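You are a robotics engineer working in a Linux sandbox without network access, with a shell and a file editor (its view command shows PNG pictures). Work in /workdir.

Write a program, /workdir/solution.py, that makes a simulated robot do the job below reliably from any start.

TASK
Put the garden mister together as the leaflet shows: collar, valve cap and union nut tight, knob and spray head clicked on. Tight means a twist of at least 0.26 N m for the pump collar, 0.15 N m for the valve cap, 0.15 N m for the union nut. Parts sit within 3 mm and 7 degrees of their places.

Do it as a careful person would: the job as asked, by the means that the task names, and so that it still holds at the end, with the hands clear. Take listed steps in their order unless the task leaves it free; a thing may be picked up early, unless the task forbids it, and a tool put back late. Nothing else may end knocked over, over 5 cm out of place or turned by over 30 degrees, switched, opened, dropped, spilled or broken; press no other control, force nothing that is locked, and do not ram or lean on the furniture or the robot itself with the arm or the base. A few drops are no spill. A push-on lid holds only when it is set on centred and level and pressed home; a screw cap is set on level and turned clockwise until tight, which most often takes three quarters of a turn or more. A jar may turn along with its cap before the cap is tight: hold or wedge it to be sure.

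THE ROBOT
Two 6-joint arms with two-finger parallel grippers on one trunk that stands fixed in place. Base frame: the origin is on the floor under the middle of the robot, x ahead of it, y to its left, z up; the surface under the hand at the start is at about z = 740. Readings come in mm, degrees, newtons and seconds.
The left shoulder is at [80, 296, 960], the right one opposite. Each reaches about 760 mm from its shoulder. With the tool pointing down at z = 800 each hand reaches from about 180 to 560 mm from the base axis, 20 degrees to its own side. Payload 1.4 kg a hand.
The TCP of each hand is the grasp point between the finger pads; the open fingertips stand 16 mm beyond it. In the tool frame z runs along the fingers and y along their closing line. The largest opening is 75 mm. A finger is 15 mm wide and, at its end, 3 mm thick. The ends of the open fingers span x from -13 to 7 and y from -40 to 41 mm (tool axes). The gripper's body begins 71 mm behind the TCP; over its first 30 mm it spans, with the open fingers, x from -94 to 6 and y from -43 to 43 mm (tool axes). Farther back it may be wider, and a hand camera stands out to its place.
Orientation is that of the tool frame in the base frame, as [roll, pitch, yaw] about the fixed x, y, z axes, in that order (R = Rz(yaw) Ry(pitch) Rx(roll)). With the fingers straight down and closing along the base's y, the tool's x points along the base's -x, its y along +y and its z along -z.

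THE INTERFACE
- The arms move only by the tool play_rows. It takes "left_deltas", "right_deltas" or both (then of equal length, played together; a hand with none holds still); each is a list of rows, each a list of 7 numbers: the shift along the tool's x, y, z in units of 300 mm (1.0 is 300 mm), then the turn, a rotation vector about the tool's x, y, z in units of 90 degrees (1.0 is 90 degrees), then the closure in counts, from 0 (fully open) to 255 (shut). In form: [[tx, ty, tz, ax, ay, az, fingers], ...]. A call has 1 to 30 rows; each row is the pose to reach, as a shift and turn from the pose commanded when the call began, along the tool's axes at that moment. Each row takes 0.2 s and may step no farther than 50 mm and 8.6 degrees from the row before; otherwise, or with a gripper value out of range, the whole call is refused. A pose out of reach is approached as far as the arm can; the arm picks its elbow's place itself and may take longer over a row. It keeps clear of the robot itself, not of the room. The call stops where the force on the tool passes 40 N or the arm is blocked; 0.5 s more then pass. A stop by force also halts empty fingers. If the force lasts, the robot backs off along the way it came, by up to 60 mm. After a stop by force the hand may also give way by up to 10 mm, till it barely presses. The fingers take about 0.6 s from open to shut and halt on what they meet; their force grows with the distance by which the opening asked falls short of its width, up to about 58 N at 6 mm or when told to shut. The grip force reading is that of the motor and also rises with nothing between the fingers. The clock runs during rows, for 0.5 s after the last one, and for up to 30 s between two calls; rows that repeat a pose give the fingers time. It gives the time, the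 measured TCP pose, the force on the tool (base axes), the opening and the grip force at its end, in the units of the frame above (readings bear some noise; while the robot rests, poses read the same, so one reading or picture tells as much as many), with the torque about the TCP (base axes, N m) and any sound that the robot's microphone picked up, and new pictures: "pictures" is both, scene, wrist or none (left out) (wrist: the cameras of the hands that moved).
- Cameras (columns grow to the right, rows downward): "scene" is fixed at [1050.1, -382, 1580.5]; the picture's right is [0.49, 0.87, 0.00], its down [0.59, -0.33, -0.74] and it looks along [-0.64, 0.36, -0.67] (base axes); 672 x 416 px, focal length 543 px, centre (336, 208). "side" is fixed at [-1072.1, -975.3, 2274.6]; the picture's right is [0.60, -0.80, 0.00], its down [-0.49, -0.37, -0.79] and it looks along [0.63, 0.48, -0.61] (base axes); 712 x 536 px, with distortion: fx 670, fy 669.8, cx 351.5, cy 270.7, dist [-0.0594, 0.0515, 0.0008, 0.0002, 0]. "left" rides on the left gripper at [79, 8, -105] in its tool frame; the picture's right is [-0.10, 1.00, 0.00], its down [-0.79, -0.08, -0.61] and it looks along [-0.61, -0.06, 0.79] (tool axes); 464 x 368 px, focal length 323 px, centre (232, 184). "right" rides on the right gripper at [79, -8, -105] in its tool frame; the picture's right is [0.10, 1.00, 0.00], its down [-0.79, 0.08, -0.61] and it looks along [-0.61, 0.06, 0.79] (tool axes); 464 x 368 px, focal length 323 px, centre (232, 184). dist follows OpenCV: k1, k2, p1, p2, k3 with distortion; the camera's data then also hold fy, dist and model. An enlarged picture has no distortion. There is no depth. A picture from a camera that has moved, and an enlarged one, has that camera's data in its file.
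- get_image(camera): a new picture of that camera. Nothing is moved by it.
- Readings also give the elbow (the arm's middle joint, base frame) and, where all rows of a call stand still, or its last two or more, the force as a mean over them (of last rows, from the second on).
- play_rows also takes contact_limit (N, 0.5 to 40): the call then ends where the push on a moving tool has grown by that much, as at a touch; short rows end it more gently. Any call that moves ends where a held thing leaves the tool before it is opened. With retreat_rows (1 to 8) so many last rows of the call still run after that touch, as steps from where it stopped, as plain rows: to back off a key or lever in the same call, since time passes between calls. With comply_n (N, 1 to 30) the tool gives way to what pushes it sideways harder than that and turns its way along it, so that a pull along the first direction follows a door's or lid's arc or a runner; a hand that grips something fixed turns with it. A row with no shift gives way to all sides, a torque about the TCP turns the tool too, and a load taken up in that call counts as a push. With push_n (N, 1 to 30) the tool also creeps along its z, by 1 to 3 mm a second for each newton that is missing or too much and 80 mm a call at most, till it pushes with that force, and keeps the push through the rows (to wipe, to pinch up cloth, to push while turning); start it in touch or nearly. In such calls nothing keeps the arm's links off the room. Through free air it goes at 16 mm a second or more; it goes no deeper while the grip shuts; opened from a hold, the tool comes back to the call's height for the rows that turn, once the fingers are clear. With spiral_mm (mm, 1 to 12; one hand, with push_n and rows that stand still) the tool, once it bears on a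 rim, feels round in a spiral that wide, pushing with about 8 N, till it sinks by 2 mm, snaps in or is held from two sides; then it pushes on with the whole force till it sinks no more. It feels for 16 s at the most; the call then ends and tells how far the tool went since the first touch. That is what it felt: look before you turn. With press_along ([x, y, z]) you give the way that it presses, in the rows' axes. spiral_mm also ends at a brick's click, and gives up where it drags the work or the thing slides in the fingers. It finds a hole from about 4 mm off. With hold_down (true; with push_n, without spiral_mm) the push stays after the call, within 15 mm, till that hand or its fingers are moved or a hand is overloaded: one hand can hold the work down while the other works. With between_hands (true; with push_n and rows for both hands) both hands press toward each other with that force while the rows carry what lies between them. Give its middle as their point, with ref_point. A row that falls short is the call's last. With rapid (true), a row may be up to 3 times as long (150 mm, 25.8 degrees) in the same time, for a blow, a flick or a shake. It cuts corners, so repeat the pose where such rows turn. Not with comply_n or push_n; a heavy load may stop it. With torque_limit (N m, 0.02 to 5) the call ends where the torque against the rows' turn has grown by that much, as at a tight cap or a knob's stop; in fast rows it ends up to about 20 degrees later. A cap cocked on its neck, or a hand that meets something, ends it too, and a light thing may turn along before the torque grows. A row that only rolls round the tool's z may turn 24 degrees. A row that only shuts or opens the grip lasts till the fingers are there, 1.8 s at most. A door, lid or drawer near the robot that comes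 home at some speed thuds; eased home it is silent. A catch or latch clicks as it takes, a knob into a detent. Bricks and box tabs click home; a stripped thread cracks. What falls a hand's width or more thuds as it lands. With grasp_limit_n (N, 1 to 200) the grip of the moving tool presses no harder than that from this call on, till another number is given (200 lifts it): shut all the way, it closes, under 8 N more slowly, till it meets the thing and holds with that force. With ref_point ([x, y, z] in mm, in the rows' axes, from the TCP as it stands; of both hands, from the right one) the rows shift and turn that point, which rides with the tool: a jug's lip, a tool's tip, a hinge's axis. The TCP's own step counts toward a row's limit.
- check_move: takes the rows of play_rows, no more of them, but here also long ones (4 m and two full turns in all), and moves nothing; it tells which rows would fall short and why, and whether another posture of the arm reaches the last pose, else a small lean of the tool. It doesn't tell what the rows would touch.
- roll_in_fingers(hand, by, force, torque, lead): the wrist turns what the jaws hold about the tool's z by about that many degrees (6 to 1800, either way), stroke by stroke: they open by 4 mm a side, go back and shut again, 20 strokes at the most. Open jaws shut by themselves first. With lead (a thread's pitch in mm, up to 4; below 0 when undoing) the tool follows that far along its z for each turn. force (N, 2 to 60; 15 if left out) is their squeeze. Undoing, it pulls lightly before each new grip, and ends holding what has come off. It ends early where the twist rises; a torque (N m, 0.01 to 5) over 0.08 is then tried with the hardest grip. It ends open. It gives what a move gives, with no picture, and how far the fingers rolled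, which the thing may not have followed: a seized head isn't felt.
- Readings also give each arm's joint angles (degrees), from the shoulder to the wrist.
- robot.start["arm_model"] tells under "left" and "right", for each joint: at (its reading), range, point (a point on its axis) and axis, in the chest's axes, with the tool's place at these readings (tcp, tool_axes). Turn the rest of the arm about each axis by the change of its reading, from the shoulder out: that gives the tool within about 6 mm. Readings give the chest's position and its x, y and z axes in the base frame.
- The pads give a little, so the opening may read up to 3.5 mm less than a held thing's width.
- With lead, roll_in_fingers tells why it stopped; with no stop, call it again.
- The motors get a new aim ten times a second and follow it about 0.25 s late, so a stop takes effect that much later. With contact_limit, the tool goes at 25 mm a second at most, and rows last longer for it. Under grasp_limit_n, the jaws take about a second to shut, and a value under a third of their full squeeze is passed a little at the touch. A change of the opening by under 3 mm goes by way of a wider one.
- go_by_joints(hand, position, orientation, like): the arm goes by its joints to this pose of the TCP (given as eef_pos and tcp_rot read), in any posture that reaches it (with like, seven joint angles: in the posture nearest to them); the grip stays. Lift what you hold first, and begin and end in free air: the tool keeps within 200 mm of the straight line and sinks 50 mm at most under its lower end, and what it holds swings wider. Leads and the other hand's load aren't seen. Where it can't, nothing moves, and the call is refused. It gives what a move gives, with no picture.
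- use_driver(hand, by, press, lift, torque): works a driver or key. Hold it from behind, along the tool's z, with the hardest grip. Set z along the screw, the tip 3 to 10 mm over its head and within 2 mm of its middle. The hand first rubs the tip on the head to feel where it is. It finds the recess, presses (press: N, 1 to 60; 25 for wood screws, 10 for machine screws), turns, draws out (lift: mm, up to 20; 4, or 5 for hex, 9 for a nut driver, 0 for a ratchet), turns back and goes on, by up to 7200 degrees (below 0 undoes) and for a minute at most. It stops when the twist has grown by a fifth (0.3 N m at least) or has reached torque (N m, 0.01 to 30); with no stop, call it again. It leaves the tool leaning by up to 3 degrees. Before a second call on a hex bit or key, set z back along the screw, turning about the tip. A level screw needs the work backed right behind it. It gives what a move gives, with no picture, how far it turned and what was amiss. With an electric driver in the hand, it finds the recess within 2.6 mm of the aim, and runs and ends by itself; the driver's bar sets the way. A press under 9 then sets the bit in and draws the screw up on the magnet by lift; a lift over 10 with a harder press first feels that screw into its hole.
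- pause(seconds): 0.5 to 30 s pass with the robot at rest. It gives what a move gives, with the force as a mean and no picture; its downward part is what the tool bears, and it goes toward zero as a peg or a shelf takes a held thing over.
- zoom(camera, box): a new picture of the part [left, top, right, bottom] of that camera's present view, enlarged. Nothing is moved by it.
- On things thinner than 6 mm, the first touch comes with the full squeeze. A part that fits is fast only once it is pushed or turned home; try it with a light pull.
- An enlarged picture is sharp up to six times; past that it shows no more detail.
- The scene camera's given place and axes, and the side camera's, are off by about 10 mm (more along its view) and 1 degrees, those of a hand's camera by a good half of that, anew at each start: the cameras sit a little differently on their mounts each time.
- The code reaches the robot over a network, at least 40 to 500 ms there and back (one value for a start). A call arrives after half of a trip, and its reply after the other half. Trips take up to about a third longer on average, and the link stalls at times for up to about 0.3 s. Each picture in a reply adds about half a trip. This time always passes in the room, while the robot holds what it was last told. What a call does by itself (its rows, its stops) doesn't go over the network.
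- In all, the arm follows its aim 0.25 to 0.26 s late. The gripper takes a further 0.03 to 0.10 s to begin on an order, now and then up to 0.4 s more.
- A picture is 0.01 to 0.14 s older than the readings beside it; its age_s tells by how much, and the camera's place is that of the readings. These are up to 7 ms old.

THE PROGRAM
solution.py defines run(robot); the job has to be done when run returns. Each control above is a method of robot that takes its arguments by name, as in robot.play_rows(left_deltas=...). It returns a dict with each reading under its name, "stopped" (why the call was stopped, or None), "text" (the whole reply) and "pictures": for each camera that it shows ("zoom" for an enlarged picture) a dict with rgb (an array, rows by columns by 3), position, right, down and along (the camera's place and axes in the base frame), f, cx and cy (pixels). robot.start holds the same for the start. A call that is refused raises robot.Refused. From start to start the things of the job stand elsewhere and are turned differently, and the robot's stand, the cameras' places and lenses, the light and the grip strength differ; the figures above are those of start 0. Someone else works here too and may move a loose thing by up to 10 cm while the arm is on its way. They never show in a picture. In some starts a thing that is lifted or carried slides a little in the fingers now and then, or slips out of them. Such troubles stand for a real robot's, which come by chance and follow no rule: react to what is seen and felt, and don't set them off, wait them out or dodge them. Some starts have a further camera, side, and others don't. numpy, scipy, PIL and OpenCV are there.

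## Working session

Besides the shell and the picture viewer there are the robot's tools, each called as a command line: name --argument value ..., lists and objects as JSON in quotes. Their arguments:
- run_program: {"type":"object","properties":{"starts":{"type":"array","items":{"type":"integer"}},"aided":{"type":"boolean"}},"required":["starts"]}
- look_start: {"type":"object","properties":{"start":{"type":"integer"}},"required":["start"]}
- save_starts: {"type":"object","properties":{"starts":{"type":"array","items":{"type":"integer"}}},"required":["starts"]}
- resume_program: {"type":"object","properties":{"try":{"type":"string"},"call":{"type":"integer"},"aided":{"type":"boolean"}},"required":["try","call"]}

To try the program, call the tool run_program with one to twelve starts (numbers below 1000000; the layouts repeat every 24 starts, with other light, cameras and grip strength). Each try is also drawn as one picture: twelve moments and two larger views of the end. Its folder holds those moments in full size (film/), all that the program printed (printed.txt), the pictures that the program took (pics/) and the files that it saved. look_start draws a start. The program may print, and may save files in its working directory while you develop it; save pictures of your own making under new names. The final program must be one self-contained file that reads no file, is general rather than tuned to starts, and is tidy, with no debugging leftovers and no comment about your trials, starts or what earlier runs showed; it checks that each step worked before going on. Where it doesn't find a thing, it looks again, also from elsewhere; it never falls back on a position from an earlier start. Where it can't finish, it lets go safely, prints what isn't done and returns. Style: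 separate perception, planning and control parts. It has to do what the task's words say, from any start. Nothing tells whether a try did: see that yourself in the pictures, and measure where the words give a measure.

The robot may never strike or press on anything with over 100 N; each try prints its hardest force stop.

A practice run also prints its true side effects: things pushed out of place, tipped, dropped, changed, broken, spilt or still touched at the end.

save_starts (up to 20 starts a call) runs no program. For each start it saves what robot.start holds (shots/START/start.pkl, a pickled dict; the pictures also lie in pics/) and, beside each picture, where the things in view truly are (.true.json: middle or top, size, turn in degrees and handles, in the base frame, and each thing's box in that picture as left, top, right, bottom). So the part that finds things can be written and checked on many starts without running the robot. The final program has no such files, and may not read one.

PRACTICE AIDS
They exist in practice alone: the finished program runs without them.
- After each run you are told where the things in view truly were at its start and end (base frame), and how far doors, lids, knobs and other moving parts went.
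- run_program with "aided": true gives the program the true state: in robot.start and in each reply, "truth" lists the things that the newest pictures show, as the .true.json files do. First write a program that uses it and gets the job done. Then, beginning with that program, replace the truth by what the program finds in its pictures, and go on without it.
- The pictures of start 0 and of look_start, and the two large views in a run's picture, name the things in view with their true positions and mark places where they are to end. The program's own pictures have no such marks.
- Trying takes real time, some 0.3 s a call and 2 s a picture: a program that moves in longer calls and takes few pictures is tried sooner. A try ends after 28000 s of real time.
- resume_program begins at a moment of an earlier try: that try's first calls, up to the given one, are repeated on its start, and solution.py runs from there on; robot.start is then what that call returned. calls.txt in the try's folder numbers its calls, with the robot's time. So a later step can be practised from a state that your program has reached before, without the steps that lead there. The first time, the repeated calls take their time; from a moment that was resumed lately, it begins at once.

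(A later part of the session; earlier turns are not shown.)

```bash
cd /workdir && cat src/b_parts.py src/f_scene.py dev/h.py dev/x1.py dev/x3.py
```

```text
# ======================================================================================
# Models of the parts
# ======================================================================================


class Lathe:
    """A solid of revolution about z, given by its profile of (radius, height), the outside running upwards."""

    def __init__(self, *profile, open_ends=False):
        self.profile = np.array(profile, float)
        closed = np.allclose(self.profile[0], self.profile[-1])
        self.rims = self.profile[1:-1] if open_ends else self.profile[:-1] if closed else self.profile

    def blocks(self, eye, points, margin=0.25):
        """Whether the solid lies between the eye and each point."""
        d = unit(eye - points)
        (x, y, z), (dx, dy, dz) = points.T[:, :, None], d.T[:, :, None]
        (r0, z0), (r1, z1) = self.profile[:-1].T, self.profile[1:].T
        with np.errstate(all="ignore"):
            t = (z0 - z) / dz
            r = np.hypot(x + t * dx, y + t * dy)
            hit = (z0 == z1) & (t > margin) & ((r - r0) * (r - r1) < 0)
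            slope = (r1 - r0) / (z1 - z0)
            r = r0 + slope * (z - z0)
            a, b = dx ** 2 + dy ** 2 - (slope * dz) ** 2, x * dx + y * dy - r * slope * dz
            root = np.sqrt(b * b - a * (x ** 2 + y ** 2 - r ** 2))
            for t in ((-b - root) / a, (-b + root) / a):
                hit |= (root > margin * abs(a)) & (t > margin) & ((z + t * dz - z0) * (z + t * dz - z1) <= 0)
        return hit.any(1)

    def edges(self, eye, step):
        """Points and tangents along the rims and the contour lines."""
        found = []
        for r, z in self.rims[self.rims[:, 0] > 0.5]:
            count = int(np.clip(2 * np.pi * r / step, 10, 90))
            angle = bearing(eye) + (np.arange(count) + 0.5) * 2 * np.pi / count
            found.append((r * heading(angle) + z * UP, heading(angle + np.pi / 2)))
        for (r0, z0), (r1, z1) in zip(self.profile[:-1], self.profile[1:]):
            if z1 - z0 > 2.4:
                cosine = (r0 - (r1 - r0) * (z0 - eye[2]) / (z1 - z0)) / (np.hypot(*eye[:2]) + 1e-6)
                for side in (-1, 1) if abs(cosine) < 1 else ():
                    out = heading(bearing(eye) + side * np.arccos(cosine))
                    found += Wire([r0 * out + z0 * UP, r1 * out + z1 * UP]).edges(eye, step)
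        return found

    def surface(self, step):
        rings = [a + t * (b - a) for a, b in zip(self.profile[:-1], self.profile[1:])
                 for t in np.arange(0, 1, min(1, step / np.linalg.norm(b - a)))]
        return np.concatenate([r * heading(np.arange(0, 2 * np.pi, step / max(r, 4))) + z * UP for r, z in rings])


class Wire:
    """A line through corner points that shows as an edge and hides nothing."""

    def __init__(self, corners):
        self.corners = np.array(corners, float)

    def blocks(self, eye, points):
        return np.zeros(len(points), bool)

    def edges(self, eye, step):
        found = []
        for a, b in zip(self.corners[:-1], self.corners[1:]):
            count = int(np.clip(np.linalg.norm(b - a) / step, 1, 45))
            found.append((a + (np.arange(count)[:, None] + 0.5) / count * (b - a), np.tile(unit(b - a), (count, 1))))
        return found


class Block:
    """The convex hull of some points, which hides things but shows no edges."""

    def __init__(self, corners, margin=0.0):
        hull = ConvexHull(corners)
        self.planes = np.unique(hull.equations.round(5), axis=0) - [0, 0, 0, margin]
        self.triangles = hull.points[hull.simplices]

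    def blocks(self, eye, points):
        start = points @ self.planes[:, :3].T + self.planes[:, 3]
        rate = (eye - points) @ self.planes[:, :3].T + 1e-9
        enter = np.where(rate < 0, -start / rate, 0).max(1)
        return enter < np.where(rate > 0, -start / rate, 1).min(1)

    def edges(self, eye, step):
        return []

    def surface(self, step):
        u, v = np.meshgrid(*[np.linspace(0, 1, int(np.ptp(self.triangles, axis=1).max() / step) + 2)] * 2)
        return (np.stack([1 - u, u * v, u * (1 - v)], -1).reshape(-1, 3) @ self.triangles).reshape(-1, 3)


@dataclass
class Body:
    """Shapes, each with its pose in the body, at a pose in the base frame."""

    pieces: list
    pose: np.ndarray

    def blocks(self, eye, points):
        hit = np.zeros(len(points), bool)
        for shape, seat in self.pieces:
            local = invert(self.pose @ seat)
            hit |= shape.blocks(apply(local, eye), apply(local, points))
        return hit

    def about(self, point):
        """The same body with its origin at a point."""
        return Body([(shape, pose(-point) @ self.pose @ seat) for shape, seat in self.pieces], pose(point))

    def outline(self, eye, step):
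        """Points and tangents of the edges that the body itself does not hide from the eye."""
        points, tangents = [], []
        for shape, seat in self.pieces:
            T = self.pose @ seat
            for p, t in shape.edges(apply(invert(T), eye), step):
                points.append(apply(T, p))
                tangents.append(t @ T[:3, :3].T)
        points, tangents = np.concatenate(points), np.concatenate(tangents)
        seen = ~self.blocks(eye, points)
        return points[seen], tangents[seen]


@dataclass(eq=False)
class Kind:
    """What a part looks like. Its origin is on its axis at its foot.

    `colours` are rings (radius, height, colour) on the round main shape. A part that is not round has `extras`,
    further shapes with their poses, and `marks`, coloured points (x, y, z, colour) that tell how it is turned.
    `clarity` is the share of the model's edges that truly show.
    """

    name: str
    shape: Lathe
    colours: list
    extras: list = field(default_factory=list)
    marks: list = field(default_factory=list)
    clarity: float = 1.0

    @property
    def radius(self):
        return self.shape.profile[:, 0].max()

    @property
    def height(self):
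        return self.shape.profile[:, 1].max()

    @property
    def centre(self):
        return (self.shape.profile[:, 1].min() + self.height) / 2 * UP

    @cached_property
    def cloud(self):
        """Points all over the part's surface."""
        points = np.concatenate([apply(seat, shape.surface(5)) for shape, seat in self.body(pose()).pieces])
        return thinned(points, 9 if np.ptp(points[:, 0]) > 150 else 4.5)

    def body(self, T):
        return Body([(self.shape, pose())] + self.extras, T)


def threaded_port(outer, bore, top):
    return Lathe((outer, 117), (outer, TANK_TOP), (outer, top - 0.85), (outer - 0.85, top), (bore + 1.1, top),
                 (bore, top - 1.1), (bore, 110), open_ends=True)


TANK_TOP, VALVE, NECK, OUTLET = 118.0, 67.0, 0.0, -67.0
PORTS = {VALVE: threaded_port(10.9, 6.66, 133.8), NECK: threaded_port(25.8, 20.05, 142), OUTLET: threaded_port(10.9, 4.37, 133.8)}
TANK_HULL = [(sx * x, sy * y, z) for sx in (-1, 1) for sy in (-1, 1) for z, inset in ((0, 0), (106, 0), (TANK_TOP - 0.5, 12))
             for x, y in ((98 - inset, 30), (92 - inset, 50 - inset), (70, 58 - inset))]
NOZZLE = Lathe((5.95, 10), (5.95, 24), (6.45, 24), (6.45, 30), (2.4, 36), (0, 36), open_ends=True)

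TANK = Kind("tank", PORTS[NECK], [(23, 142, "white"), (25.8, 131, "white")],
            [(PORTS[x], pose([x, 0, 0])) for x in (VALVE, OUTLET)]
            + [(Block(TANK_HULL), pose()), (Block(box((-147, -98), (-8, 8), (18, 103))), pose())],
            [(x, y, TANK_TOP, "white") for x in (-82, -42, 42, 82) for y in (-28, 28)]
            + [(x, 0, z, "green") for x, z in ((-110, 98), (-120, 98), (-130, 96), (-139, 82), (-139, 65))])
PIN = Kind("valve pin", Lathe((0, 0), (6.45, 0), (6.45, 6.4), (2.95, 6.4), (2.95, 36.8), (2, 37.8), (0, 37.8)),
           [(6.45, 3, "red"), (4.7, 6.4, "red"), (2.95, 18, "red"), (2.95, 30, "red")])
SPRING = Kind("valve spring", Lathe((4.65, 0), (5.95, 0), (5.95, 19.3), (4.65, 19.3), (4.65, 0)),
              [(5.95, 5, "steel"), (5.95, 14, "steel"), (5.3, 19.3, "steel")], clarity=0.75)
CAP = Kind("valve cap", Lathe((11.5, 0), (14.55, 0), (14.55, 19.9), (13.5, 21), (3.65, 21), (3.65, 18), (11.5, 18), (11.5, 0)),
           [(14.55, 10, "red"), (7, 21, "red"), (11.5, 21, "red")])
TUBE = Kind("dip tube", Lathe((0, 0), (4.1, 0), (4.1, 108), (9.55, 108), (9.55, 116.1), (4.3, 116.1), (4.3, 110), (0, 110)),
            [(4.1, z, "white") for z in (45, 65, 85)] + [(7.2, 116.1, "white")])
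RISER = Kind("riser pipe", Lathe((0, 0), (3.7, 0), (3.7, 5.5), (9.5, 5.5), (9.5, 8.4), (4.47, 8.4), (4.47, 72.2), (3.28, 73.4),
                                 (0, 73.4)),
             [(7.2, 8.4, "brass")] + [(4.47, z, "brass") for z in (25, 45, 65)])
NUT = Kind("union nut", Lathe((11.5, 0), (14.55, 0), (14.55, 23.85), (13.5, 24.9), (5.1, 24.9), (5.1, 22), (11.5, 22), (11.5, 0)),
           [(14.55, 12, "black"), (8, 24.9, "black"), (11.5, 24.9, "black")])
SEAL = Kind("neck seal", Lathe((18.5, 0), (19.7, 0), (19.7, 3.6), (25.45, 3.6), (25.45, 8.8), (19.6, 8.8), (18.5, 7.7), (18.5, 0)),
            [(22.3, 8.8, "black"), (25.45, 6, "black")], clarity=0.85)
BARREL = Kind("pump barrel", Lathe((0, 0), (18.07, 0), (18.07, 91.5), (25.5, 91.5), (25.5, 99.15), (16.8, 99.15), (15.33, 97.7),
                                   (15.33, 5), (0, 5)),
              [(18.07, 25, "white"), (18.07, 60, "white"), (21, 99.15, "white")])
PLUNGER = Kind("pump plunger", Lathe((0, 0), (13.9, 0), (14.9, 1), (14.9, 12.85), (6, 12.85), (6, 133.5), (4.5, 135), (0, 135)),
               [(10.5, 12.85, "black")] + [(6, z, "white") for z in (40, 80, 120)])
BUSH = Kind("guide bush", Lathe((6.35, 0), (15, 0), (15, 7.2), (20, 7.2), (20, 9.8), (11, 9.8), (11, 22), (10, 23), (6.35, 23),
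                                (6.35, 0)),
            [(15.5, 9.8, "orange"), (11, 16, "orange"), (8.3, 23, "orange")])
COLLAR = Kind("pump collar", Lathe((26.5, 0), (29.75, 0), (29.75, 27.7), (28.05, 29.4), (11.7, 29.4), (11.7, 26.8), (26.5, 26.8),
                                   (26.5, 0)),
              [(29.75, 14, "black"), (16, 29.4, "black"), (24, 29.4, "black")])
HEAD = Kind("spray head", Lathe((4.6, 0), (10.95, 0), (10.95, 26.65), (8, 29.7), (0, 29.7)),
            [(10.95, 8, "green"), (10.95, 20, "green"), (5, 29.7, "green")],
            [(NOZZLE, pose([0, 0, 20.7], about(1, np.pi / 2)))],
            [(x, 0, 20.7, colour) for x, colour in ((16, "green"), (20, "green"), (27, "brass"), (31, "brass"))])
KNOB = Kind("pump knob", Lathe((6.2, 0), (11, 0), (11, 17.55), (19.95, 17.55), (19.95, 26), (16.45, 29.55), (0, 29.55)),
            [(19.95, 22, "green"), (6, 29.55, "green"), (14, 29.55, "green")])
KINDS = (TANK, PIN, SPRING, CAP, TUBE, RISER, NUT, SEAL, BARREL, PLUNGER, BUSH, COLLAR, HEAD, KNOB)


@dataclass(eq=False)
class Step:
    """A line of the leaflet. Heights of a part are those of its foot above the table."""

    kind: Kind
    port: float        # where along the tank it goes
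    seat: float        # its height when home
    low: float         # how near its foot the fingers reach
    width: float       # its width there
    squeeze: float     # N
    gates: tuple       # the heights at which it has to find its way into or over something
    rest: float = 0    # how far above its seat it comes to rest before it is screwed or clicked on
    twist: float = 0   # N m at which it counts as tight, if it is screwed on

    def place(self, above_seat=0.0):
        """Its pose on the tank."""
        return pose([self.port, 0, self.seat + above_seat], about(2, -np.pi / 2))


THREAD_PITCH = 2.0
STEPS = (
    Step(PIN, VALVE, 116, 26, 5.9, 20, (133.8,)),
    Step(SPRING, VALVE, 122.6, 11, 11.9, 12, (153.8, 133.8)),
    Step(CAP, VALVE, 125.8, 7, 28.5, 25, (136,), 5.2, 0.15),
    Step(TUBE, OUTLET, 25.8, 109, 19, 25, (133.8,)),
    Step(RISER, OUTLET, 136.6, 45, 8.9, 25, (141.9,)),
    Step(NUT, OUTLET, 125.8, 9, 28.5, 25, (210, 135), 5.2, 0.15),
    Step(SEAL, NECK, 138.4, 2.5, 50, 6, (142,)),
    Step(BARREL, NECK, 55.7, 91, 50, 25, (147.2,)),
    Step(PLUNGER, NECK, 60.7, 108, 12, 25, (154.8,)),
    Step(BUSH, NECK, 147.6, 12.5, 22, 20, (195.7, 154.8)),
    Step(COLLAR, NECK, 131, 11, 58.5, 30, (154.8,), 5.2, 0.26),
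    Step(HEAD, OUTLET, 197, 12, 22, 40, (210,), 3),
    Step(KNOB, NECK, 179, 18, 40, 40, (195.7,), 3),
)


# ======================================================================================
# Perception: the map of the parts, and the arms' errors that go with it
# ======================================================================================


@dataclass(eq=False)
class Landmark:
    """An upright part at one place: x, y, z of its foot and its turn."""

    kind: Kind
    state: np.ndarray

    @property
    def pose(self):
        return pose(self.state[:3], about(2, self.state[3]))

    @property
    def body(self):
        return self.kind.body(self.pose)


class Measurement:
    """A sighting in the camera's own axes, with weights that allow for the play in the arm."""

    def __init__(self, landmark, sighting):
        view = sighting.view
        self.landmark, self.hand, self.joints = landmark, view.hand, view.joints
        self.pose = invert(view.camera) @ sighting.pose
        to_camera = np.kron(np.eye(2), view.camera[:3, :3].T)
        covariance = invert(sighting.information + invert(spread(100, 1)))
        self.offset = to_camera @ covariance @ sighting.pull
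        ray = self.pose[:3, 3]
        play = spread(0.7 + 0.002 * np.linalg.norm(ray), 0.5 * DEG)
        play[:3, :3] += 0.008 ** 2 * np.outer(ray, ray)
        self.weights = invert(np.linalg.cholesky(to_camera @ covariance @ to_camera.T + play))


class Scene:
    """Where the loose parts stand. Every sighting also sharpens the models of the arms."""

    def __init__(self):
        self.arms = {hand: ArmModel(hand) for hand in HANDS}
        self.standing = {}
        self.measurements = []
        self.trays, self.socket_tray, self.leaflet = [], None, None
        self.fitted = {}

    def floor(self, point):
        """The height of the table or tray under a point."""
        return TRAY_Z if any((abs(apply(invert(T), point[:3])[:2]) < TRAY_SIZE / 2).all() for T in self.trays) else TABLE_Z

    def place(self, kind, T):
        self.standing[kind] = Landmark(kind, np.append(T[:3, 3], bearing(T[:3, 0]) if kind.marks else 0))

    @property
    def tank(self):
        return self.standing[TANK].pose

    def poses(self):
        """All parts that are not in a hand, by kind."""
        return {**{kind: mark.pose for kind, mark in self.standing.items()},
                **{kind: self.tank @ seat for kind, seat in self.fitted.items()}}

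    def mister(self):
        """The tank with what has been fitted to it."""
        return Body(TANK.body(pose()).pieces + [(shape, seat @ T) for kind, seat in self.fitted.items()
                                                for shape, T in kind.body(pose()).pieces], self.tank)

    def top_ring(self, port, below=np.inf):
< truncated lines 317-358 >
...           for i, nudge in enumerate(np.eye(errors.shape[1]) * 1e-5):
                J[rows, :, hand_of * len(nudge) + i] = (residuals(errors + nudge, states) - r) * 1e5
            for i, nudge in enumerate(np.eye(4) * 1e-5):
                J[rows, :, errors.size + mark_of * 4 + i] = (residuals(errors, states + nudge) - r) * 1e5
            misfit = (r ** 2).sum(1)
            trust = np.repeat(1 / (1 + misfit / max(9, 2 * np.median(misfit))), 6)
            J = J.reshape(len(trust), -1)
            off = np.concatenate([(errors - ArmModel.USUAL_ERRORS).ravel(), np.outer(states[:, 2] - floors, [0, 0, 1, 0]).ravel()])
            step = np.linalg.solve((J.T * trust) @ J + np.diag(stiffness), -J.T @ (trust * r.ravel()) - stiffness * off)
            errors = errors + step[:errors.size].reshape(errors.shape)
            states = states + step[errors.size:].reshape(states.shape)
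        for arm, e in zip(self.arms.values(), errors):
            arm.errors = e
        for mark, state in zip(marks, states):
            mark.state = state
        for view in views:
            view.move_to(self.camera(view.hand, view.joints))


def picture_prior(view, kind, T, doubt):
    """The covariance of a pose that was read off this picture, with the camera's pose in doubt by that angle."""
    centre = apply(T, kind.centre)
    ray = centre - view.eye
    prior = spread(0.004 * np.linalg.norm(ray), doubt, spin=4 * DEG if kind.marks else 1e-3)
    prior[:3, :3] += (0.01 + 0.6 * doubt) ** 2 * np.outer(ray, ray)
    lever = carry(centre, T[:3, 3])
    return lever @ prior @ lever.T


class Hint:
    """A place where one picture suggests a part. It follows the picture's camera when that is corrected."""

    def __init__(self, kind, score, view, T):
        self.kind, self.score, self.view, self.local = kind, score, view, invert(view.camera) @ T

    @property
    def pose(self):
        kind, eye, T = self.kind, self.view.eye, self.view.camera @ self.local
        ray = apply(T, kind.centre) - eye
        centre = eye + ray * (foot_level(kind) + kind.centre[2] - eye[2]) / ray[2]
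        return pose(centre - kind.centre, about(2, bearing(T[:3, 0]) if kind.marks else 0))


def hints_in(finder, kinds):
    return [Hint(kind, score, finder.view, T) for kind in kinds for score, T in finder.find(kind) if score > 0.3]


def unexplained(hints, body, footprint=None):
    """The hints that neither lie behind a body nor stand within the footprint of its points."""
    middles = [apply(hint.pose, hint.kind.centre) for hint in hints]
    return [hint for hint, middle in zip(hints, middles) if not body.blocks(hint.view.eye, middle[None])[0]
            and (footprint is None or np.linalg.norm((footprint - middle)[:, :2], axis=1).min() > 7)]


def likeliest(hints, radius):
    """The hint that most speaks for. The spring glints like many things, so it comes last."""
    feet = np.array([hint.pose[:3, 3] for hint in hints])
    kinds, views = (np.array([id(getattr(hint, key)) for hint in hints]) for key in ("kind", "view"))
    ranges = np.linalg.norm(feet - [hint.view.eye for hint in hints], axis=1)
    weights = np.array([max(hint.score - (0.5 if hint.kind is TANK else 0.3), 0.01) ** 2 * (0.05 if hint.kind is SPRING else 1)
                        for hint in hints]) * ramp(ranges, 850, 200).clip(0.02)
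    agree = (np.linalg.norm(feet - feet[:, None], axis=-1) < radius) & (kinds == kinds[:, None])
    return hints[(sum((agree * weights)[:, views == view].max(1) for view in np.unique(views)) + weights).argmax()]


def left_open(hints, kind, T):
    """The hints that still count once a part is known to be at T."""
    return unexplained([hint for hint in hints if hint.kind is not kind], kind.body(T), apply(T, kind.cloud))


def note_everywhere(scene, kind, finders, radius, doubt):
    """Notes a placed part in all pictures that show it."""
    for finder in finders:
        for score, T in finder.find(kind, scene.standing[kind].state, radius, 1):
            if score > (0.6 if kind is TANK else 0.35 + 0.003 * radius):
                seen = sight(finder.view, kind.body(T), picture_prior(finder.view, kind, T, doubt))
                if seen and seen.quality > 0.4:
                    scene.note(kind, seen)


def calibrate(scene, finders, hints):
    """Fits the arms' errors to the likeliest places of the parts, and finds the furniture."""
    for radius, doubt in ((45, 3 * DEG), (18, 1 * DEG)):
        scene.standing, scene.measurements, rest = {}, [], hints
        while rest:
            best = likeliest(rest, radius)
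            scene.place(best.kind, best.pose)
            note_everywhere(scene, best.kind, finders, radius, doubt)
            rest = left_open(rest, best.kind, best.pose)
        if TANK not in scene.standing or len(scene.measurements) < 8:
            raise Trouble("too few parts show in the pictures")
        scene.solve(10, [finder.view for finder in finders])
        scene.trays, scene.leaflet = find_furniture(finders, scene.standing[TANK].state)
        hints = unexplained(hints, Body([(LEAFLET, pose())], scene.leaflet))
    scene.socket_tray = scene.trays[1]


class Alignment:
    """How a held part truly lies to a spot on the mister.

    The unknowns are three twists: of the holding arm and of the watching arm about the spot, and of the part in the
    fingers about its foot. Each camera ties the held part to the mister across its line of sight.
    """

    def __init__(self, hand, spot, kind, grip):
        self.hand, self.spot, self.kind, self.first_grip = hand, spot, kind, grip
        to_part = np.kron(np.eye(2), grip[:3, :3].T) @ carry(PINCH, grip[:3, 3])
        in_fingers = to_part @ np.diag(np.square([2, 0.4, 2, 0.7 * DEG, 3 * DEG, 0.7 * DEG])) @ to_part.T
        in_fingers[5, 5] += (3 * DEG if kind.marks else 0) ** 2
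        self.prior = block_diag(*[spread(3.5, 0.4 * DEG, 2, 1.2 * DEG)] * 2, in_fingers)
        self.state, self.covariance, self.evidence = np.zeros(18), self.prior, {}

    def motion(self, twist):
        return moved(pose(self.spot), twist) @ pose(-self.spot)

    @property
    def grip(self):
        return self.first_grip @ moved(pose(), self.state[12:])

    def part(self, tool):
        """Where the held part is when the arm's model has the tool at that pose."""
        return self.motion(self.state[:6]) @ tool @ self.grip

    def tool_for(self, T):
        """The opposite: the tool pose that brings the held part to T."""
        return invert(self.motion(self.state[:6])) @ T @ invert(self.grip)

    def seen_by(self, hand):
        """What carries a true pose to where that hand's camera sees it."""
        return invert(self.motion(self.state[:6] if hand == self.hand else self.state[6:12]))

    def take_in(self, label, view, mister, tool):
        """Sights the mister and the held part in a view; a later view with the same label replaces it.

        Returns whether each of the two was seen.
        """
        found = []
        for of_part in (False, True):
            bodies = [Body(body.pieces, self.seen_by(view.hand) @ body.pose) for body in (mister, self.kind.body(self.part(tool)))]
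            T, effect = tool @ self.grip, np.zeros((6, 18))
            effect[:, :12] = np.kron([[-1, 0] if view.hand == self.hand else [0, -1]], np.eye(6))
            if of_part:
                effect[:, :6] += np.eye(6)
                effect[:, 12:] = carry(T[:3, 3], self.spot) @ np.kron(np.eye(2), T[:3, :3])
            body = bodies.pop(of_part).about(self.spot)
            seen = sight(view, body, 1.5 * effect @ self.covariance @ effect.T + spread(0.8, 0.3 * DEG), bodies)
            found.append(seen is not None and seen.quality > 0.38 * (self.kind.clarity if of_part else 1))
            self.evidence.pop((label, view.hand, of_part), None)
            if found[-1]:
                covariance, ray = invert(seen.information + invert(spread(100, 1))), self.spot - view.eye
                twist = effect @ self.state + twist_between(body.pose, seen.pose) + covariance @ seen.pull
                covariance = covariance + spread(0.12 + 70 / view.f, 0.4 * DEG) + block_diag(np.outer(ray, ray) * 1e-4, 0, 0, 0)
                self.evidence[label, view.hand, of_part] = effect.T @ invert(covariance) @ np.column_stack([effect, twist])
            total = sum(self.evidence.values(), np.zeros((18, 19)))
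            self.covariance = invert(invert(self.prior) + total[:, :18])
            self.state = self.covariance @ total[:, 18]
        return found



# ---------------- dev harness ----------------
import pickle, sys, time, os, io, traceback
np.set_printoptions(suppress=True, linewidth=200, precision=1)
G = globals(); LOG = open('log.txt', 'w'); OV = []
def log(*a):
    print(f'[{D.n}]', *a, file=LOG, flush=True)
class D: n = 0; robot = None; truth = {}; fit = None; pics = 0
class Spy:
    def __init__(s, r): s.r = r; s.start = r.start; s.Refused = r.Refused
    def __getattr__(s, name):
        f = getattr(s.r, name)
        def g(**k):
            D.n += 1; r = f(**k)
            for t in r.get('truth') or []: D.truth[t['name']] = t
            extra = [l for l in r['text'].split('\n') if not any(l.startswith(p) for p in ('left_', 'right_', 'clock', 'chest', 'pics', 'truth'))]
            if name == 'play_rows' and (r['stopped'] or any(w in r['text'] for w in ('reach', 'sound', 'heard', 'body'))): log('  !!', r['stopped'], ' | '.join(extra)[:300])
            return r
        return g
def _names():
    out = {id(k): ('kind', i) for i, k in enumerate(KINDS)}; out.update({id(k): ('step', i) for i, k in enumerate(STEPS)})
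    out.update({id(v): ('g', n) for n, v in G.items() if isinstance(v, type) and v.__module__ == Scene.__module__}); return out
class Pk(pickle.Pickler):
    def persistent_id(s, o):
        if o is D.robot: return ('robot', 0)
        return s.names.get(id(o))
class Up(pickle.Unpickler):
    def persistent_load(s, p): return D.robot if p[0] == 'robot' else KINDS[p[1]] if p[0] == 'kind' else STEPS[p[1]] if p[0] == 'step' else G[p[1]]
def checkpoint(tag, *extra):
    b = io.BytesIO(); p = Pk(b); p.names = _names(); p.dump((D.n, D.fit, extra)); open(f'ck_{tag}.pkl', 'wb').write(b.getvalue()); log('checkpoint', tag)
def restore(path):
    D.n, D.fit, extra = Up(open(path, 'rb')).load(); return extra
def tru(kind):
    t = [t for n, t in D.truth.items() if n.endswith(kind.name)]
    return t and (t[0]['centre'], t[0]['foot_top_z'], t[0]['yaw'], t[0]['tilt'])
def overlay(view, bodies, text):
    im = (255 * (np.clip(view.image, 0, 255) / 255.) ** 0.7).astype(np.uint8)
    for b, scr, col in bodies:
        for u in view.project(visible_outline(view, b, scr, 5)[0]): cv2.circle(im, tuple(int(x) for x in np.round(u)), 1, col, -1)
    im = np.ascontiguousarray(im[::-1, ::-1]); cv2.putText(im, text, (2, 16), 0, .55, (0, 0, 0), 3); cv2.putText(im, text, (2, 16), 0, .55, (255, 255, 0), 1)
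    os.makedirs('ov', exist_ok=True); D.pics += 1; cv2.imwrite(f'ov/{D.n:04d}_{D.pics % 10}.jpg', im[..., ::-1])
def _wrap(cls, name):
    def deco(f):
        old = getattr(cls, name); setattr(cls, name, lambda *a, **k: f(old, *a, **k))
    return deco
_sight = sight; LAST = []
def sight(view, body, prior, screens=()):
    s = _sight(view, body, prior, screens); LAST.append((view, body, screens, s)); del LAST[:-4]; return s
def draw_last(n, text):
    L = LAST[-n:]
    if not L: return
    q = ' '.join(f'{s.quality:.2f}/{s.share:.1f}' if s else 'none' for *_, s in L)
    overlay(L[0][0], [(Body(b.pieces, s.pose if s else b.pose), scr, c) for (v, b, scr, s), c in zip(L, ((0, 255, 0), (255, 0, 255)))], f'{D.n} {text} {q}'); return q
@_wrap(Observer, 'inspect')
def _(old, s, hand, kind, T, prior):
    LAST.clear(); r = old(s, hand, kind, T, prior); log('inspect', hand, kind.name, T[:3, 3], draw_last(1, kind.name), twist_between(T, r.pose)[:3] if r else 'REJECT'); return r
@_wrap(Alignment, 'take_in')
def _(old, s, label, view, mister, tool):
    r = old(s, label, view, mister, tool); k = np.tile([1, 1, 1, 1 / DEG, 1 / DEG, 1 / DEG], 3); x = s.state * k
    log(' align', str(label)[:5], view.hand, draw_last(2, str(label)[:5]), x[:6], x[6:12], x[12:]); return r
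def peek(*kinds): D.robot.get_image(camera='scene'); log('truth', *[(k.name, tru(k)) for k in kinds])
def feel(hand, tag=''):
    r = D.fit.link.reply; log('  feel', tag, 'F', np.array(r[hand + '_force']), 'M', np.round(r[hand + '_wrist_torque'], 2).tolist(), 'w', r[hand + '_width'], 'g', r[hand + '_grasp_force'])
@_wrap(Fitter, 'sink')
def _(old, s, al, height):
    r = old(s, al, height); feel(al.hand, f'sink {height:.0f} short {r:.1f}'); return r
@_wrap(Link, 'twist')
def _(old, s, hand, centre):
    r = old(s, hand, centre); log(f'   twist {r:.2f} yaw {bearing(s.tool(hand)[:3, 1]) / DEG:.0f} F', s.force(hand), s.pushes[hand]); return r
def begin(robot, ck=None):
    D.robot = Spy(robot)
    for t in robot.start.get('truth') or []: D.truth[t['name']] = t
    if ck:
        extra = restore(ck); L = D.fit.link; L.reply = robot.start; D.fit.scene.socket_tray = D.fit.scene.trays[1]
        if not hasattr(L, 'pushes'): L.aims = {x: L.joints(x) for x in HANDS}; L.pushes = {x: np.zeros(3) for x in HANDS}
        return extra
    D.fit = Fitter(D.robot); return ()
def guarded(f):
    def run(robot):
        try: f(robot)
        except Exception: log(traceback.format_exc()); print(traceback.format_exc()[-100:])
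    return run
CK=None; FIRST=0
@guarded
def run(robot):
    begin(robot,CK); f=D.fit; link,scene=f.link,f.scene
    if not CK: f.observer.survey(); checkpoint('survey')
    for st in STEPS[FIRST:11]:
        g=plan_grasp(scene,st); h=g.hand; log('=====',st.kind.name,h,round(g.tilt/DEG))
        T=f.pick(st,g); feel(h,'lifted')
        al,above=f.align(st,h,about(2,g.place_yaw-g.pick_yaw)@T[:3,:3]); checkpoint(st.kind.name.split()[-1]+'_al',al,g,T)
        top=stack_top(scene,st); z=top-2
        while z>st.seat-12:
            ok=link.slide(h,al.tool_for(above(z)),step=3 if z<st.seat+12 else 6,contact_limit=12); p=apply(invert(scene.tank),al.part(link.tool(h))[:3,3]); feel(h,f'{z:.0f} {p}')
            if not ok or link.reply[h+'_force'][2]>6: break
            z-=3 if z<st.seat+14 or z>top-6 else min(25,z-st.seat-11)
        link.grip(h,st.width+9); link.slide(h,backed(link.tool(h))); link.view(other(h)); log('truth',tru(st.kind),tru(TANK))
        f.mover.loads[h]=None; scene.fitted[st.kind]=st.place(tru(st.kind)[1][0]-740)
        f.observer.inspect(other(h),TANK,scene.tank,spread(3,.5*DEG))
        checkpoint(st.kind.name.split()[-1])
@_wrap(Fitter,'turn')
def _(old,s,step,hand,centre,sweep):
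    r=old(s,step,hand,centre,sweep); log('turned',round(r[0]/DEG),r[1]); peek(step.kind,TANK); return r
@guarded
def run(robot):
    begin(robot,'/workdir/runs/013_start2/ck_cap.pkl'); f=D.fit; link,scene=f.link,f.scene; st=STEPS[2]
    scene.fitted[CAP]=st.place(st.rest); log(plan_stroke(scene,st,12))
    log(f.screw(st)/DEG); checkpoint('cap_tight')
```

```bash
cd /workdir && cat src/g_room.py src/c_arm.py && grep -n "^def \|^class \|^    def " src/a_geometry.py src/d_vision.py src/e_detect.py
```

```text
# ======================================================================================
# Planning: clearance and routes
# ======================================================================================

LINK_RADIUS = 45.0
TRUNK = np.concatenate([box([x], np.arange(-450, 451, 15), np.arange(low, high, 15)) for x, low, high in
                        ((162, TABLE_Z, 905), (125, 905, 1020))])
SOCKETS = ((100, 70, 10, 31), (10, 70, 10, 11), (-20, -46, 13, 11))  # x, y, radius and height, on the tray of the dip tube


class Solids:
    """A hand, with what it holds, as convex pieces in the tool frame. The fingertips may come closest to things."""

    def __init__(self, hand, opening, load=None):
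        pieces = hand_pieces(hand, opening)
        margins = [0, 0, 2, 2] + [5] * (len(pieces) - 4)
        if load is not None:
            pieces, margins = pieces + [load], margins + [0]
        blocks = [Block(piece, margin) for piece, margin in zip(pieces, margins)]
        self.hand, self.corners = hand, np.concatenate(pieces)
        self.drops = np.repeat(margins, [len(piece) for piece in pieces]) + np.where(np.arange(len(self.corners)) < 16, -30, 0)
        self.planes = np.concatenate([block.planes for block in blocks])
        self.starts = np.cumsum([0] + [len(block.planes) for block in blocks[:-1]])
        self.bounds = self.corners.min(0) - 40, self.corners.max(0) + 40

    def gap(self, points):
        points = points[((points > self.bounds[0]) & (points < self.bounds[1])).all(1)]
        if not len(points):
            return np.inf
        return np.maximum.reduceat(points @ self.planes[:, :3].T + self.planes[:, 3], self.starts, axis=1).min()


def load_corners(kind, grip):
    """Corners of a prism around a held part, in the tool frame."""
    ring = 1.08 * kind.radius * heading(np.arange(8) * np.pi / 4)
    return apply(grip, np.concatenate([ring, ring + kind.height * UP, [m[:3] for m in kind.marks] or ring]))


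@lru_cache(maxsize=None)
def hand_cloud(hand, opening):
    pieces = hand_pieces(hand, opening)
    return np.concatenate(pieces + [thinned(np.concatenate([Block(piece).surface(10) for piece in pieces]), 14)])


def arm_cloud(arm, q, opening):
    """Points all over an arm and its hand."""
    bones = skeleton(arm.hand, q)
    balls = np.concatenate([np.linspace(a, b, 8) for a, b in zip(bones[:-1], bones[1:])])
    around = LINK_RADIUS * unit(box(*[(-1, 1e-3, 1)] * 3))
    return np.concatenate([(balls[:, None] + around).reshape(-1, 3), apply(arm.tool(q), hand_cloud(arm.hand, round(opening)))])


def furniture_cloud(scene):
    points = [TRUNK]
    outline = box((-0.5, 0.5), (-0.5, 0.5), (0,))[[0, 1, 3, 2, 0]]
    for tray in scene.trays:
        for inset, z in ((0, TRAY_RIM_Z), (8, TRAY_RIM_Z), (0, TRAY_Z + 3), (8, TRAY_Z + 3)):
            corners = outline * np.append(TRAY_SIZE - inset, 0) + (z - TABLE_Z) * UP
            points += [apply(tray, np.linspace(a, b, 80)) for a, b in zip(corners[:-1], corners[1:])]
    if scene.leaflet is not None:
        points.append(apply(scene.leaflet, thinned(LEAFLET.surface(8), 12)))
    for x, y, radius, height in SOCKETS:
        points.append(apply(scene.socket_tray, Lathe((radius, 0), (radius, height), (4, height)).surface(5) + [x, y, 4]))
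    return np.concatenate(points)


class Room:
    """What an arm has to keep clear of: the table, the things on it, and points of the other arm."""

    def __init__(self, scene, without=(), other_arm=np.zeros((0, 3)), arm_margin=14):
        parts = [apply(T, kind.cloud) for kind, T in scene.poses().items() if kind not in without]
        self.arms, self.other_arm, self.arm_margin = scene.arms, other_arm, arm_margin
        self.points = np.concatenate([furniture_cloud(scene)] + parts)
        self.tall = self.points[(self.points[:, 2] > 800) & (self.points[:, 0] > 170)][::3]

    def clearance(self, solids, joints):
        """The least gap, up to 30 mm, at each of some joint angles."""
        joints = np.atleast_2d(joints)
        poses, gaps = self.arms[solids.hand].tool(joints), []
        for T, bones in zip(poses, skeleton(solids.hand, joints)):
            local, gap = invert(T), (apply(T, solids.corners)[:, 2] - solids.drops).min() - TRAY_Z
            for points, tall, margin in ((self.points, self.tall, 0), (self.other_arm, self.other_arm, self.arm_margin)):
                gap = min(gap, solids.gap(apply(local, points)) - margin)
                for a, b in zip(bones[1:-1], bones[2:]) if len(tall) else ():
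                    nearest = a + np.clip((tall - a) @ (b - a) / ((b - a) @ (b - a)), 0, 1)[:, None] * (b - a)
                    gap = min(gap, np.sqrt(((tall - nearest) ** 2).sum(1).min()) - LINK_RADIUS - margin)
            gaps.append(min(gap, 30))
        return np.array(gaps)


def stance(hand, azimuth, reach, height, turn=0, tilt=15):
    """A tool pose given about the arm's base, in degrees that count towards the arm's own side."""
    side = outward(hand) * DEG
    position = arm_base(hand) * [1, 1, 0] + reach * heading(azimuth * side) + height * UP
    return pose(position, hand_rotation((azimuth + turn) * side, tilt * DEG))


def parked(hand):
    return inverse(hand, stance(hand, 35, 280, 1040))


def plan_route(room, solids, start, goal):
    """Stops on a way by the joints. The gap it keeps grows with the distance from either end."""
    arm = room.arms[solids.hand]
    ends, end_gaps = arm.tool(np.array([start, goal]))[:, :3, 3], room.clearance(solids, [start, goal])

    def free(stops):
        for a, b in zip(stops[:-1], stops[1:]):
            joints = np.linspace(a, b, int(abs(b - a).max() / (1.5 * DEG)) + 2)
            away = np.linalg.norm(arm.tool(joints)[:, None, :3, 3] - ends, axis=-1)
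            needed = np.minimum((np.minimum(end_gaps, 8) + 0.15 * away).min(1), 18) - 1.5
            if any((room.clearance(solids, joints[k::4]) < needed[k::4]).any() for k in range(min(4, len(joints)))):
                return False
        return True

    def raised(q, fraction):
        return q + fraction * (inverse(solids.hand, stance(solids.hand, 0, 300, 1090)) - q) * [0, 1, 1, 1, 1, 0]

    rng = np.random.default_rng(0)
    routes = [[]] + [[raised(start, a), raised(goal, b)] for a, b in sorted(
        ((a, b) for a in (0, 0.2, 0.4, 0.7, 1) for b in (0, 0.2, 0.4, 0.7, 1) if a + b), key=sum)]
    routes += [[np.clip(raised(q, rng.random()) + rng.normal(0, 12 * DEG, 6), JOINT_LOW + 0.1, JOINT_HIGH - 0.1)
                for q in (start, goal)] for _ in range(80)]
    for stops in routes:
        if free([start, *stops, goal]):
            return [*stops, goal]
    raise Trouble("there is no free way for the arm")


# ======================================================================================
# Model of the arms and hands
# ======================================================================================

SHOULDER_OFFSET, UPPER_ARM, FOREARM, WRIST_LINK = 20.0, 264.0, 252.24, 74.0
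ELBOW_STRAIGHT = 13.8 * DEG
WRIST_IN_TOOL = np.array([-44.02, 0.0, -166.25])
JOINT_LOW = np.array([-100, -70, 26, -86, -75, -114]) * DEG
JOINT_HIGH = np.array([100, 112, 168, 86, 75, 114]) * DEG
JOINT_STIFFNESS = np.array([250, 300, 230, 12, 11, 9]) * 1e3  # N mm / rad
FULL_OPENING = 75.0
PINCH = np.array([1.0, 0.0, 14.0])  # the point of the tool that the axis of a held part runs through

# Edges of a finger that its own camera sees against the background, as (x, distance from the pad, z).
FINGER_EDGES = ([(6.5, 2.72, 16), (6.5, 6.8, -7.5)], [(6.5, 0, 16), (-3.5, 0, 16), (-19, 0, 1.1)])
# Convex pieces of a finger, in the same terms.
FINGER_PIECES = (
    [(7, 0, 16.3), (7, 3, 16.3), (-4, 0, 16.3), (-4, 3, 16.3), (7, 0, -8), (7, 7.3, -8), (-29, 0, -8), (-29, 7.3, -8)],
    [(7, 0, -8), (7, 7.3, -8), (-29, 0, -8), (-29, 7.3, -8), (7, 0, -46), (7, 26, -46), (-50, 0, -23),
     (-50, 15, -23), (-50, 0, -46), (-50, 26, -46)],
    [(-50, 0, -23), (-50, 15, -23), (-94, 0, -33), (-94, 20, -33), (-50, 0, -46), (-50, 26, -46), (-94, 0, -46),
     (-94, 26, -46)],
    box((-94, 7), (0, 26), (-46, -62)),
)
# Boxes of the rest of the hand: rails, motor and wrist, camera stalk.
HAND_BOXES = (((-94, 7), (-46, 46), (-92, -60)), ((-94, -10), (-34, 34), (-250, -92)), ((-10, 80), (-14, 14), (-128, -112)))
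CAMERA_HOUSING = box((-16, 16), (-16, 16), (-32, 1))


def other(hand):
    return HANDS[hand == HANDS[0]]


def outward(hand):
    """The sign of y on that hand's side."""
    return 1.0 if hand == "left" else -1.0


def arm_base(hand):
    return np.array([60.0, 300.0 * outward(hand), 960.0])


def skeleton(hand, q):
    """Shoulder, elbow and the two ends of the wrist link, (..., 4, 3), for joint angles (..., 6)."""
    upper = q[..., 1]
    fore, link = upper + q[..., 2] - ELBOW_STRAIGHT, q[..., 1:4].sum(-1)
    angles = np.stack([np.full_like(upper, np.pi / 2), upper, fore, link], -1)[..., None]
    directions = np.sin(angles) * heading(q[..., :1]) + np.cos(angles) * UP
    return arm_base(hand) + np.cumsum(directions * [[SHOULDER_OFFSET], [UPPER_ARM], [FOREARM], [WRIST_LINK]], -2)


def forward(hand, q):
    """Tool poses for joint angles (..., 6)."""
    R = about(2, q[..., 0]) @ about(1, q[..., 1:4].sum(-1) - np.pi) @ about(0, q[..., 4]) @ hand_rotation(q[..., 5], 0)
    return pose(skeleton(hand, q)[..., 3, :] - R @ WRIST_IN_TOOL, R)


def inverse(hand, T):
    """Joint angles for tool poses. Out of reach, the elbow comes out straight."""
    wrist = apply(T, WRIST_IN_TOOL) - arm_base(hand)
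    swing = bearing(wrist)
    R = about(2, -swing) @ T[..., :3, :3]
    pitch = np.arctan2(R[..., 0, 2], -R[..., 2, 2])
    q5 = np.arcsin(np.clip(R[..., 1, 2], -1, 1))
    rest = about(0, -q5) @ about(1, pitch) @ R
    q6 = np.arctan2(-rest[..., 1, 0], -rest[..., 0, 0])
    out = np.hypot(wrist[..., 0], wrist[..., 1]) - SHOULDER_OFFSET - WRIST_LINK * np.sin(pitch)
    up = wrist[..., 2] + WRIST_LINK * np.cos(pitch)
    bend = np.arccos(np.clip((out ** 2 + up ** 2 - UPPER_ARM ** 2 - FOREARM ** 2) / (2 * UPPER_ARM * FOREARM), -1, 1))
    upper = np.arctan2(up, out) + np.arctan2(FOREARM * np.sin(bend), UPPER_ARM + FOREARM * np.cos(bend))
    q2, q3 = np.pi / 2 - upper, bend + ELBOW_STRAIGHT
    return np.stack([swing, q2, q3, wrap(np.pi - q2 - q3 - pitch), q5, q6], -1)


def bent(hand, q, force):
    """The aims with which the soft joints, held at q, make the fingers push with a force."""
    pinch = apply(forward(hand, q[..., None, :] + 1e-5 * np.eye(7, 6)), PINCH)
    levers = (pinch[..., :6, :] - pinch[..., 6:, :]) / 1e-5
    return q + (levers * force[..., None, :]).sum(-1) / JOINT_STIFFNESS


def nominal_mount(hand):
    """The hand camera (right, down, along) in the tool frame."""
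    s = outward(hand)
    axes = np.array([[-0.098 * s, 0.9952, 0], [-0.7871, -0.0774 * s, -0.612], [-0.6091, -0.06 * s, 0.7908]]).T
    return pose([79.4, 8 * s, -105], Rotation.from_matrix(axes).as_matrix())


def finger_points(points, side, opening):
    points = np.array(points, float)
    points[:, 1] = side * (points[:, 1] + opening / 2)
    return points


def hand_pieces(hand, opening):
    """Corner points of the convex pieces of a hand, in the tool frame, fingers first."""
    pieces = [finger_points(p, side, opening) for p in FINGER_PIECES for side in (-1, 1)]
    return pieces + [box(*ranges) for ranges in HAND_BOXES] + [apply(nominal_mount(hand), CAMERA_HOUSING)]


class ArmModel:
    """Turns the pose that the motors read into the true one, and back.

    The errors are: six joint zeros, a shift of the base, the seat of the hand (shift, turn) and three sags.
    """

    ERROR_SPREAD = np.r_[np.array([1, 1.2, 1.2, 4, 2, 1.5]) * DEG, 18, 8, 6, [1.5] * 3, [0.4 * DEG] * 3, [0.5 * DEG] * 3]

    USUAL_ERRORS = np.zeros(18)

    def __init__(self, hand):
        self.hand = hand
        self.errors = self.USUAL_ERRORS
        self.mount = nominal_mount(hand)

    @staticmethod
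    def _joint_errors(q, errors):
        fore = np.sin(q[..., 1] + q[..., 2] - ELBOW_STRAIGHT)
        loads = np.stack([np.sin(q[..., 1]) + 0.7 * fore - 1, fore - 1, np.sin(q[..., 1:4].sum(-1))], -1)
        return errors[:6] + (errors[15:] * loads) @ np.eye(6)[1:4]

    @staticmethod
    def _seat(errors):
        return pose(errors[9:12], rotation(errors[12:15]))

    def tool(self, q, errors=None):
        """The true tool pose at read joint angles."""
        e = self.errors if errors is None else errors
        return pose(e[6:9]) @ forward(self.hand, q + self._joint_errors(q, e)) @ self._seat(e)

    def joints(self, T):
        """The joint angles to be read when the tool is truly at T."""
        e = self.errors
        true = inverse(self.hand, pose(-e[6:9]) @ T @ invert(self._seat(e)))
        return true - self._joint_errors(true - e[:6], e)

    def slack(self, T):
        """How far the joints stay from their limits at tool poses T; below zero where out of reach."""
        q = self.joints(T)
        miss = np.linalg.norm(self.tool(q)[..., :3, 3] - T[..., :3, 3], axis=-1)
        return np.where(miss < 0.5, np.minimum(q - JOINT_LOW, JOINT_HIGH - q).min(-1), -1.0)


src/a_geometry.py:26:class Trouble(Exception):
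src/a_geometry.py:30:def unit(v):
src/a_geometry.py:34:def wrap(angle):
src/a_geometry.py:38:def bearing(v):
src/a_geometry.py:42:def heading(angle):
src/a_geometry.py:46:def rotation(vector):
src/a_geometry.py:50:def rotation_vector(matrix):
src/a_geometry.py:54:def about(axis, angle):
src/a_geometry.py:66:def pose(position=(0, 0, 0), rot=np.eye(3)):
src/a_geometry.py:73:def invert(T):
src/a_geometry.py:77:def apply(T, points):
src/a_geometry.py:85:def shifted(T, shift):
src/a_geometry.py:89:def turned(T, vector, centre):
src/a_geometry.py:95:def blend(A, B, fractions):
src/a_geometry.py:102:def distance(A, B):
src/a_geometry.py:107:def box(xs, ys, zs):
src/a_geometry.py:111:def thinned(points, cell):
src/a_geometry.py:115:def hand_rotation(yaw, tilt):
src/d_vision.py:10:def spread(shift, turn, rise=None, spin=None):
src/d_vision.py:15:def moved(T, twist):
src/d_vision.py:19:def twist_between(A, B):
src/d_vision.py:24:def carry(source, goal):
src/d_vision.py:31:def saturate(contrast, level=EDGE_CONTRAST):
src/d_vision.py:35:def camera_pose(picture):
src/d_vision.py:40:class View:
src/d_vision.py:43:    def __init__(self, picture, hand, joints, camera, screens=()):
src/d_vision.py:51:    def eye(self):
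src/d_vision.py:54:    def move_to(self, camera):
src/d_vision.py:59:    def local(self, points):
src/d_vision.py:62:    def project(self, points):
src/d_vision.py:66:    def rays(self, pixels):
src/d_vision.py:70:    def frames(self, pixels, margin=3):
src/d_vision.py:73:    def shows(self, points, screens=()):
src/d_vision.py:80:    def pixel_motion(self, points, origin):
src/d_vision.py:86:    def edges_across(self, pixels, normals, reach, count=4):
src/d_vision.py:103:    def edge_maps(self):
src/d_vision.py:114:    def widened_edge_maps(self, width):
src/d_vision.py:119:def direction_bins(tangents):
src/d_vision.py:124:class Sighting:
src/d_vision.py:135:def visible_outline(view, body, screens, spacing):
src/d_vision.py:144:def coarse_twists(view, body, prior, screens, count=3):
src/d_vision.py:174:def refine(view, body, prior, screens, twist, blur):
src/d_vision.py:195:def sight(view, body, prior, screens=()):
src/d_vision.py:203:def hand_blocks(hand, opening):
src/d_vision.py:207:def hand_body(hand, opening, T):
src/d_vision.py:211:def fuse(T, prior, sightings):
src/d_vision.py:217:def fit_mount(views, opening):
src/e_detect.py:9:def foot_level(kind):
src/e_detect.py:14:def ramp(value, zero, one):
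src/e_detect.py:18:def colour_maps(view):
src/e_detect.py:37:def template(kind, elevation_deg):
src/e_detect.py:56:class Finder:
src/e_detect.py:59:    def __init__(self, view):
src/e_detect.py:68:    def mean(self, maps, layers, pixels):
src/e_detect.py:74:    def score(self, kind, feet):
src/e_detect.py:92:    def best_turn(self, kind, foot):
src/e_detect.py:106:    def find(self, kind, near=None, within=np.inf, count=3):
src/e_detect.py:130:def find_furniture(finders, tank):
src/e_detect.py:146:    def best_place(half_size, allowed, open_back=False):
```

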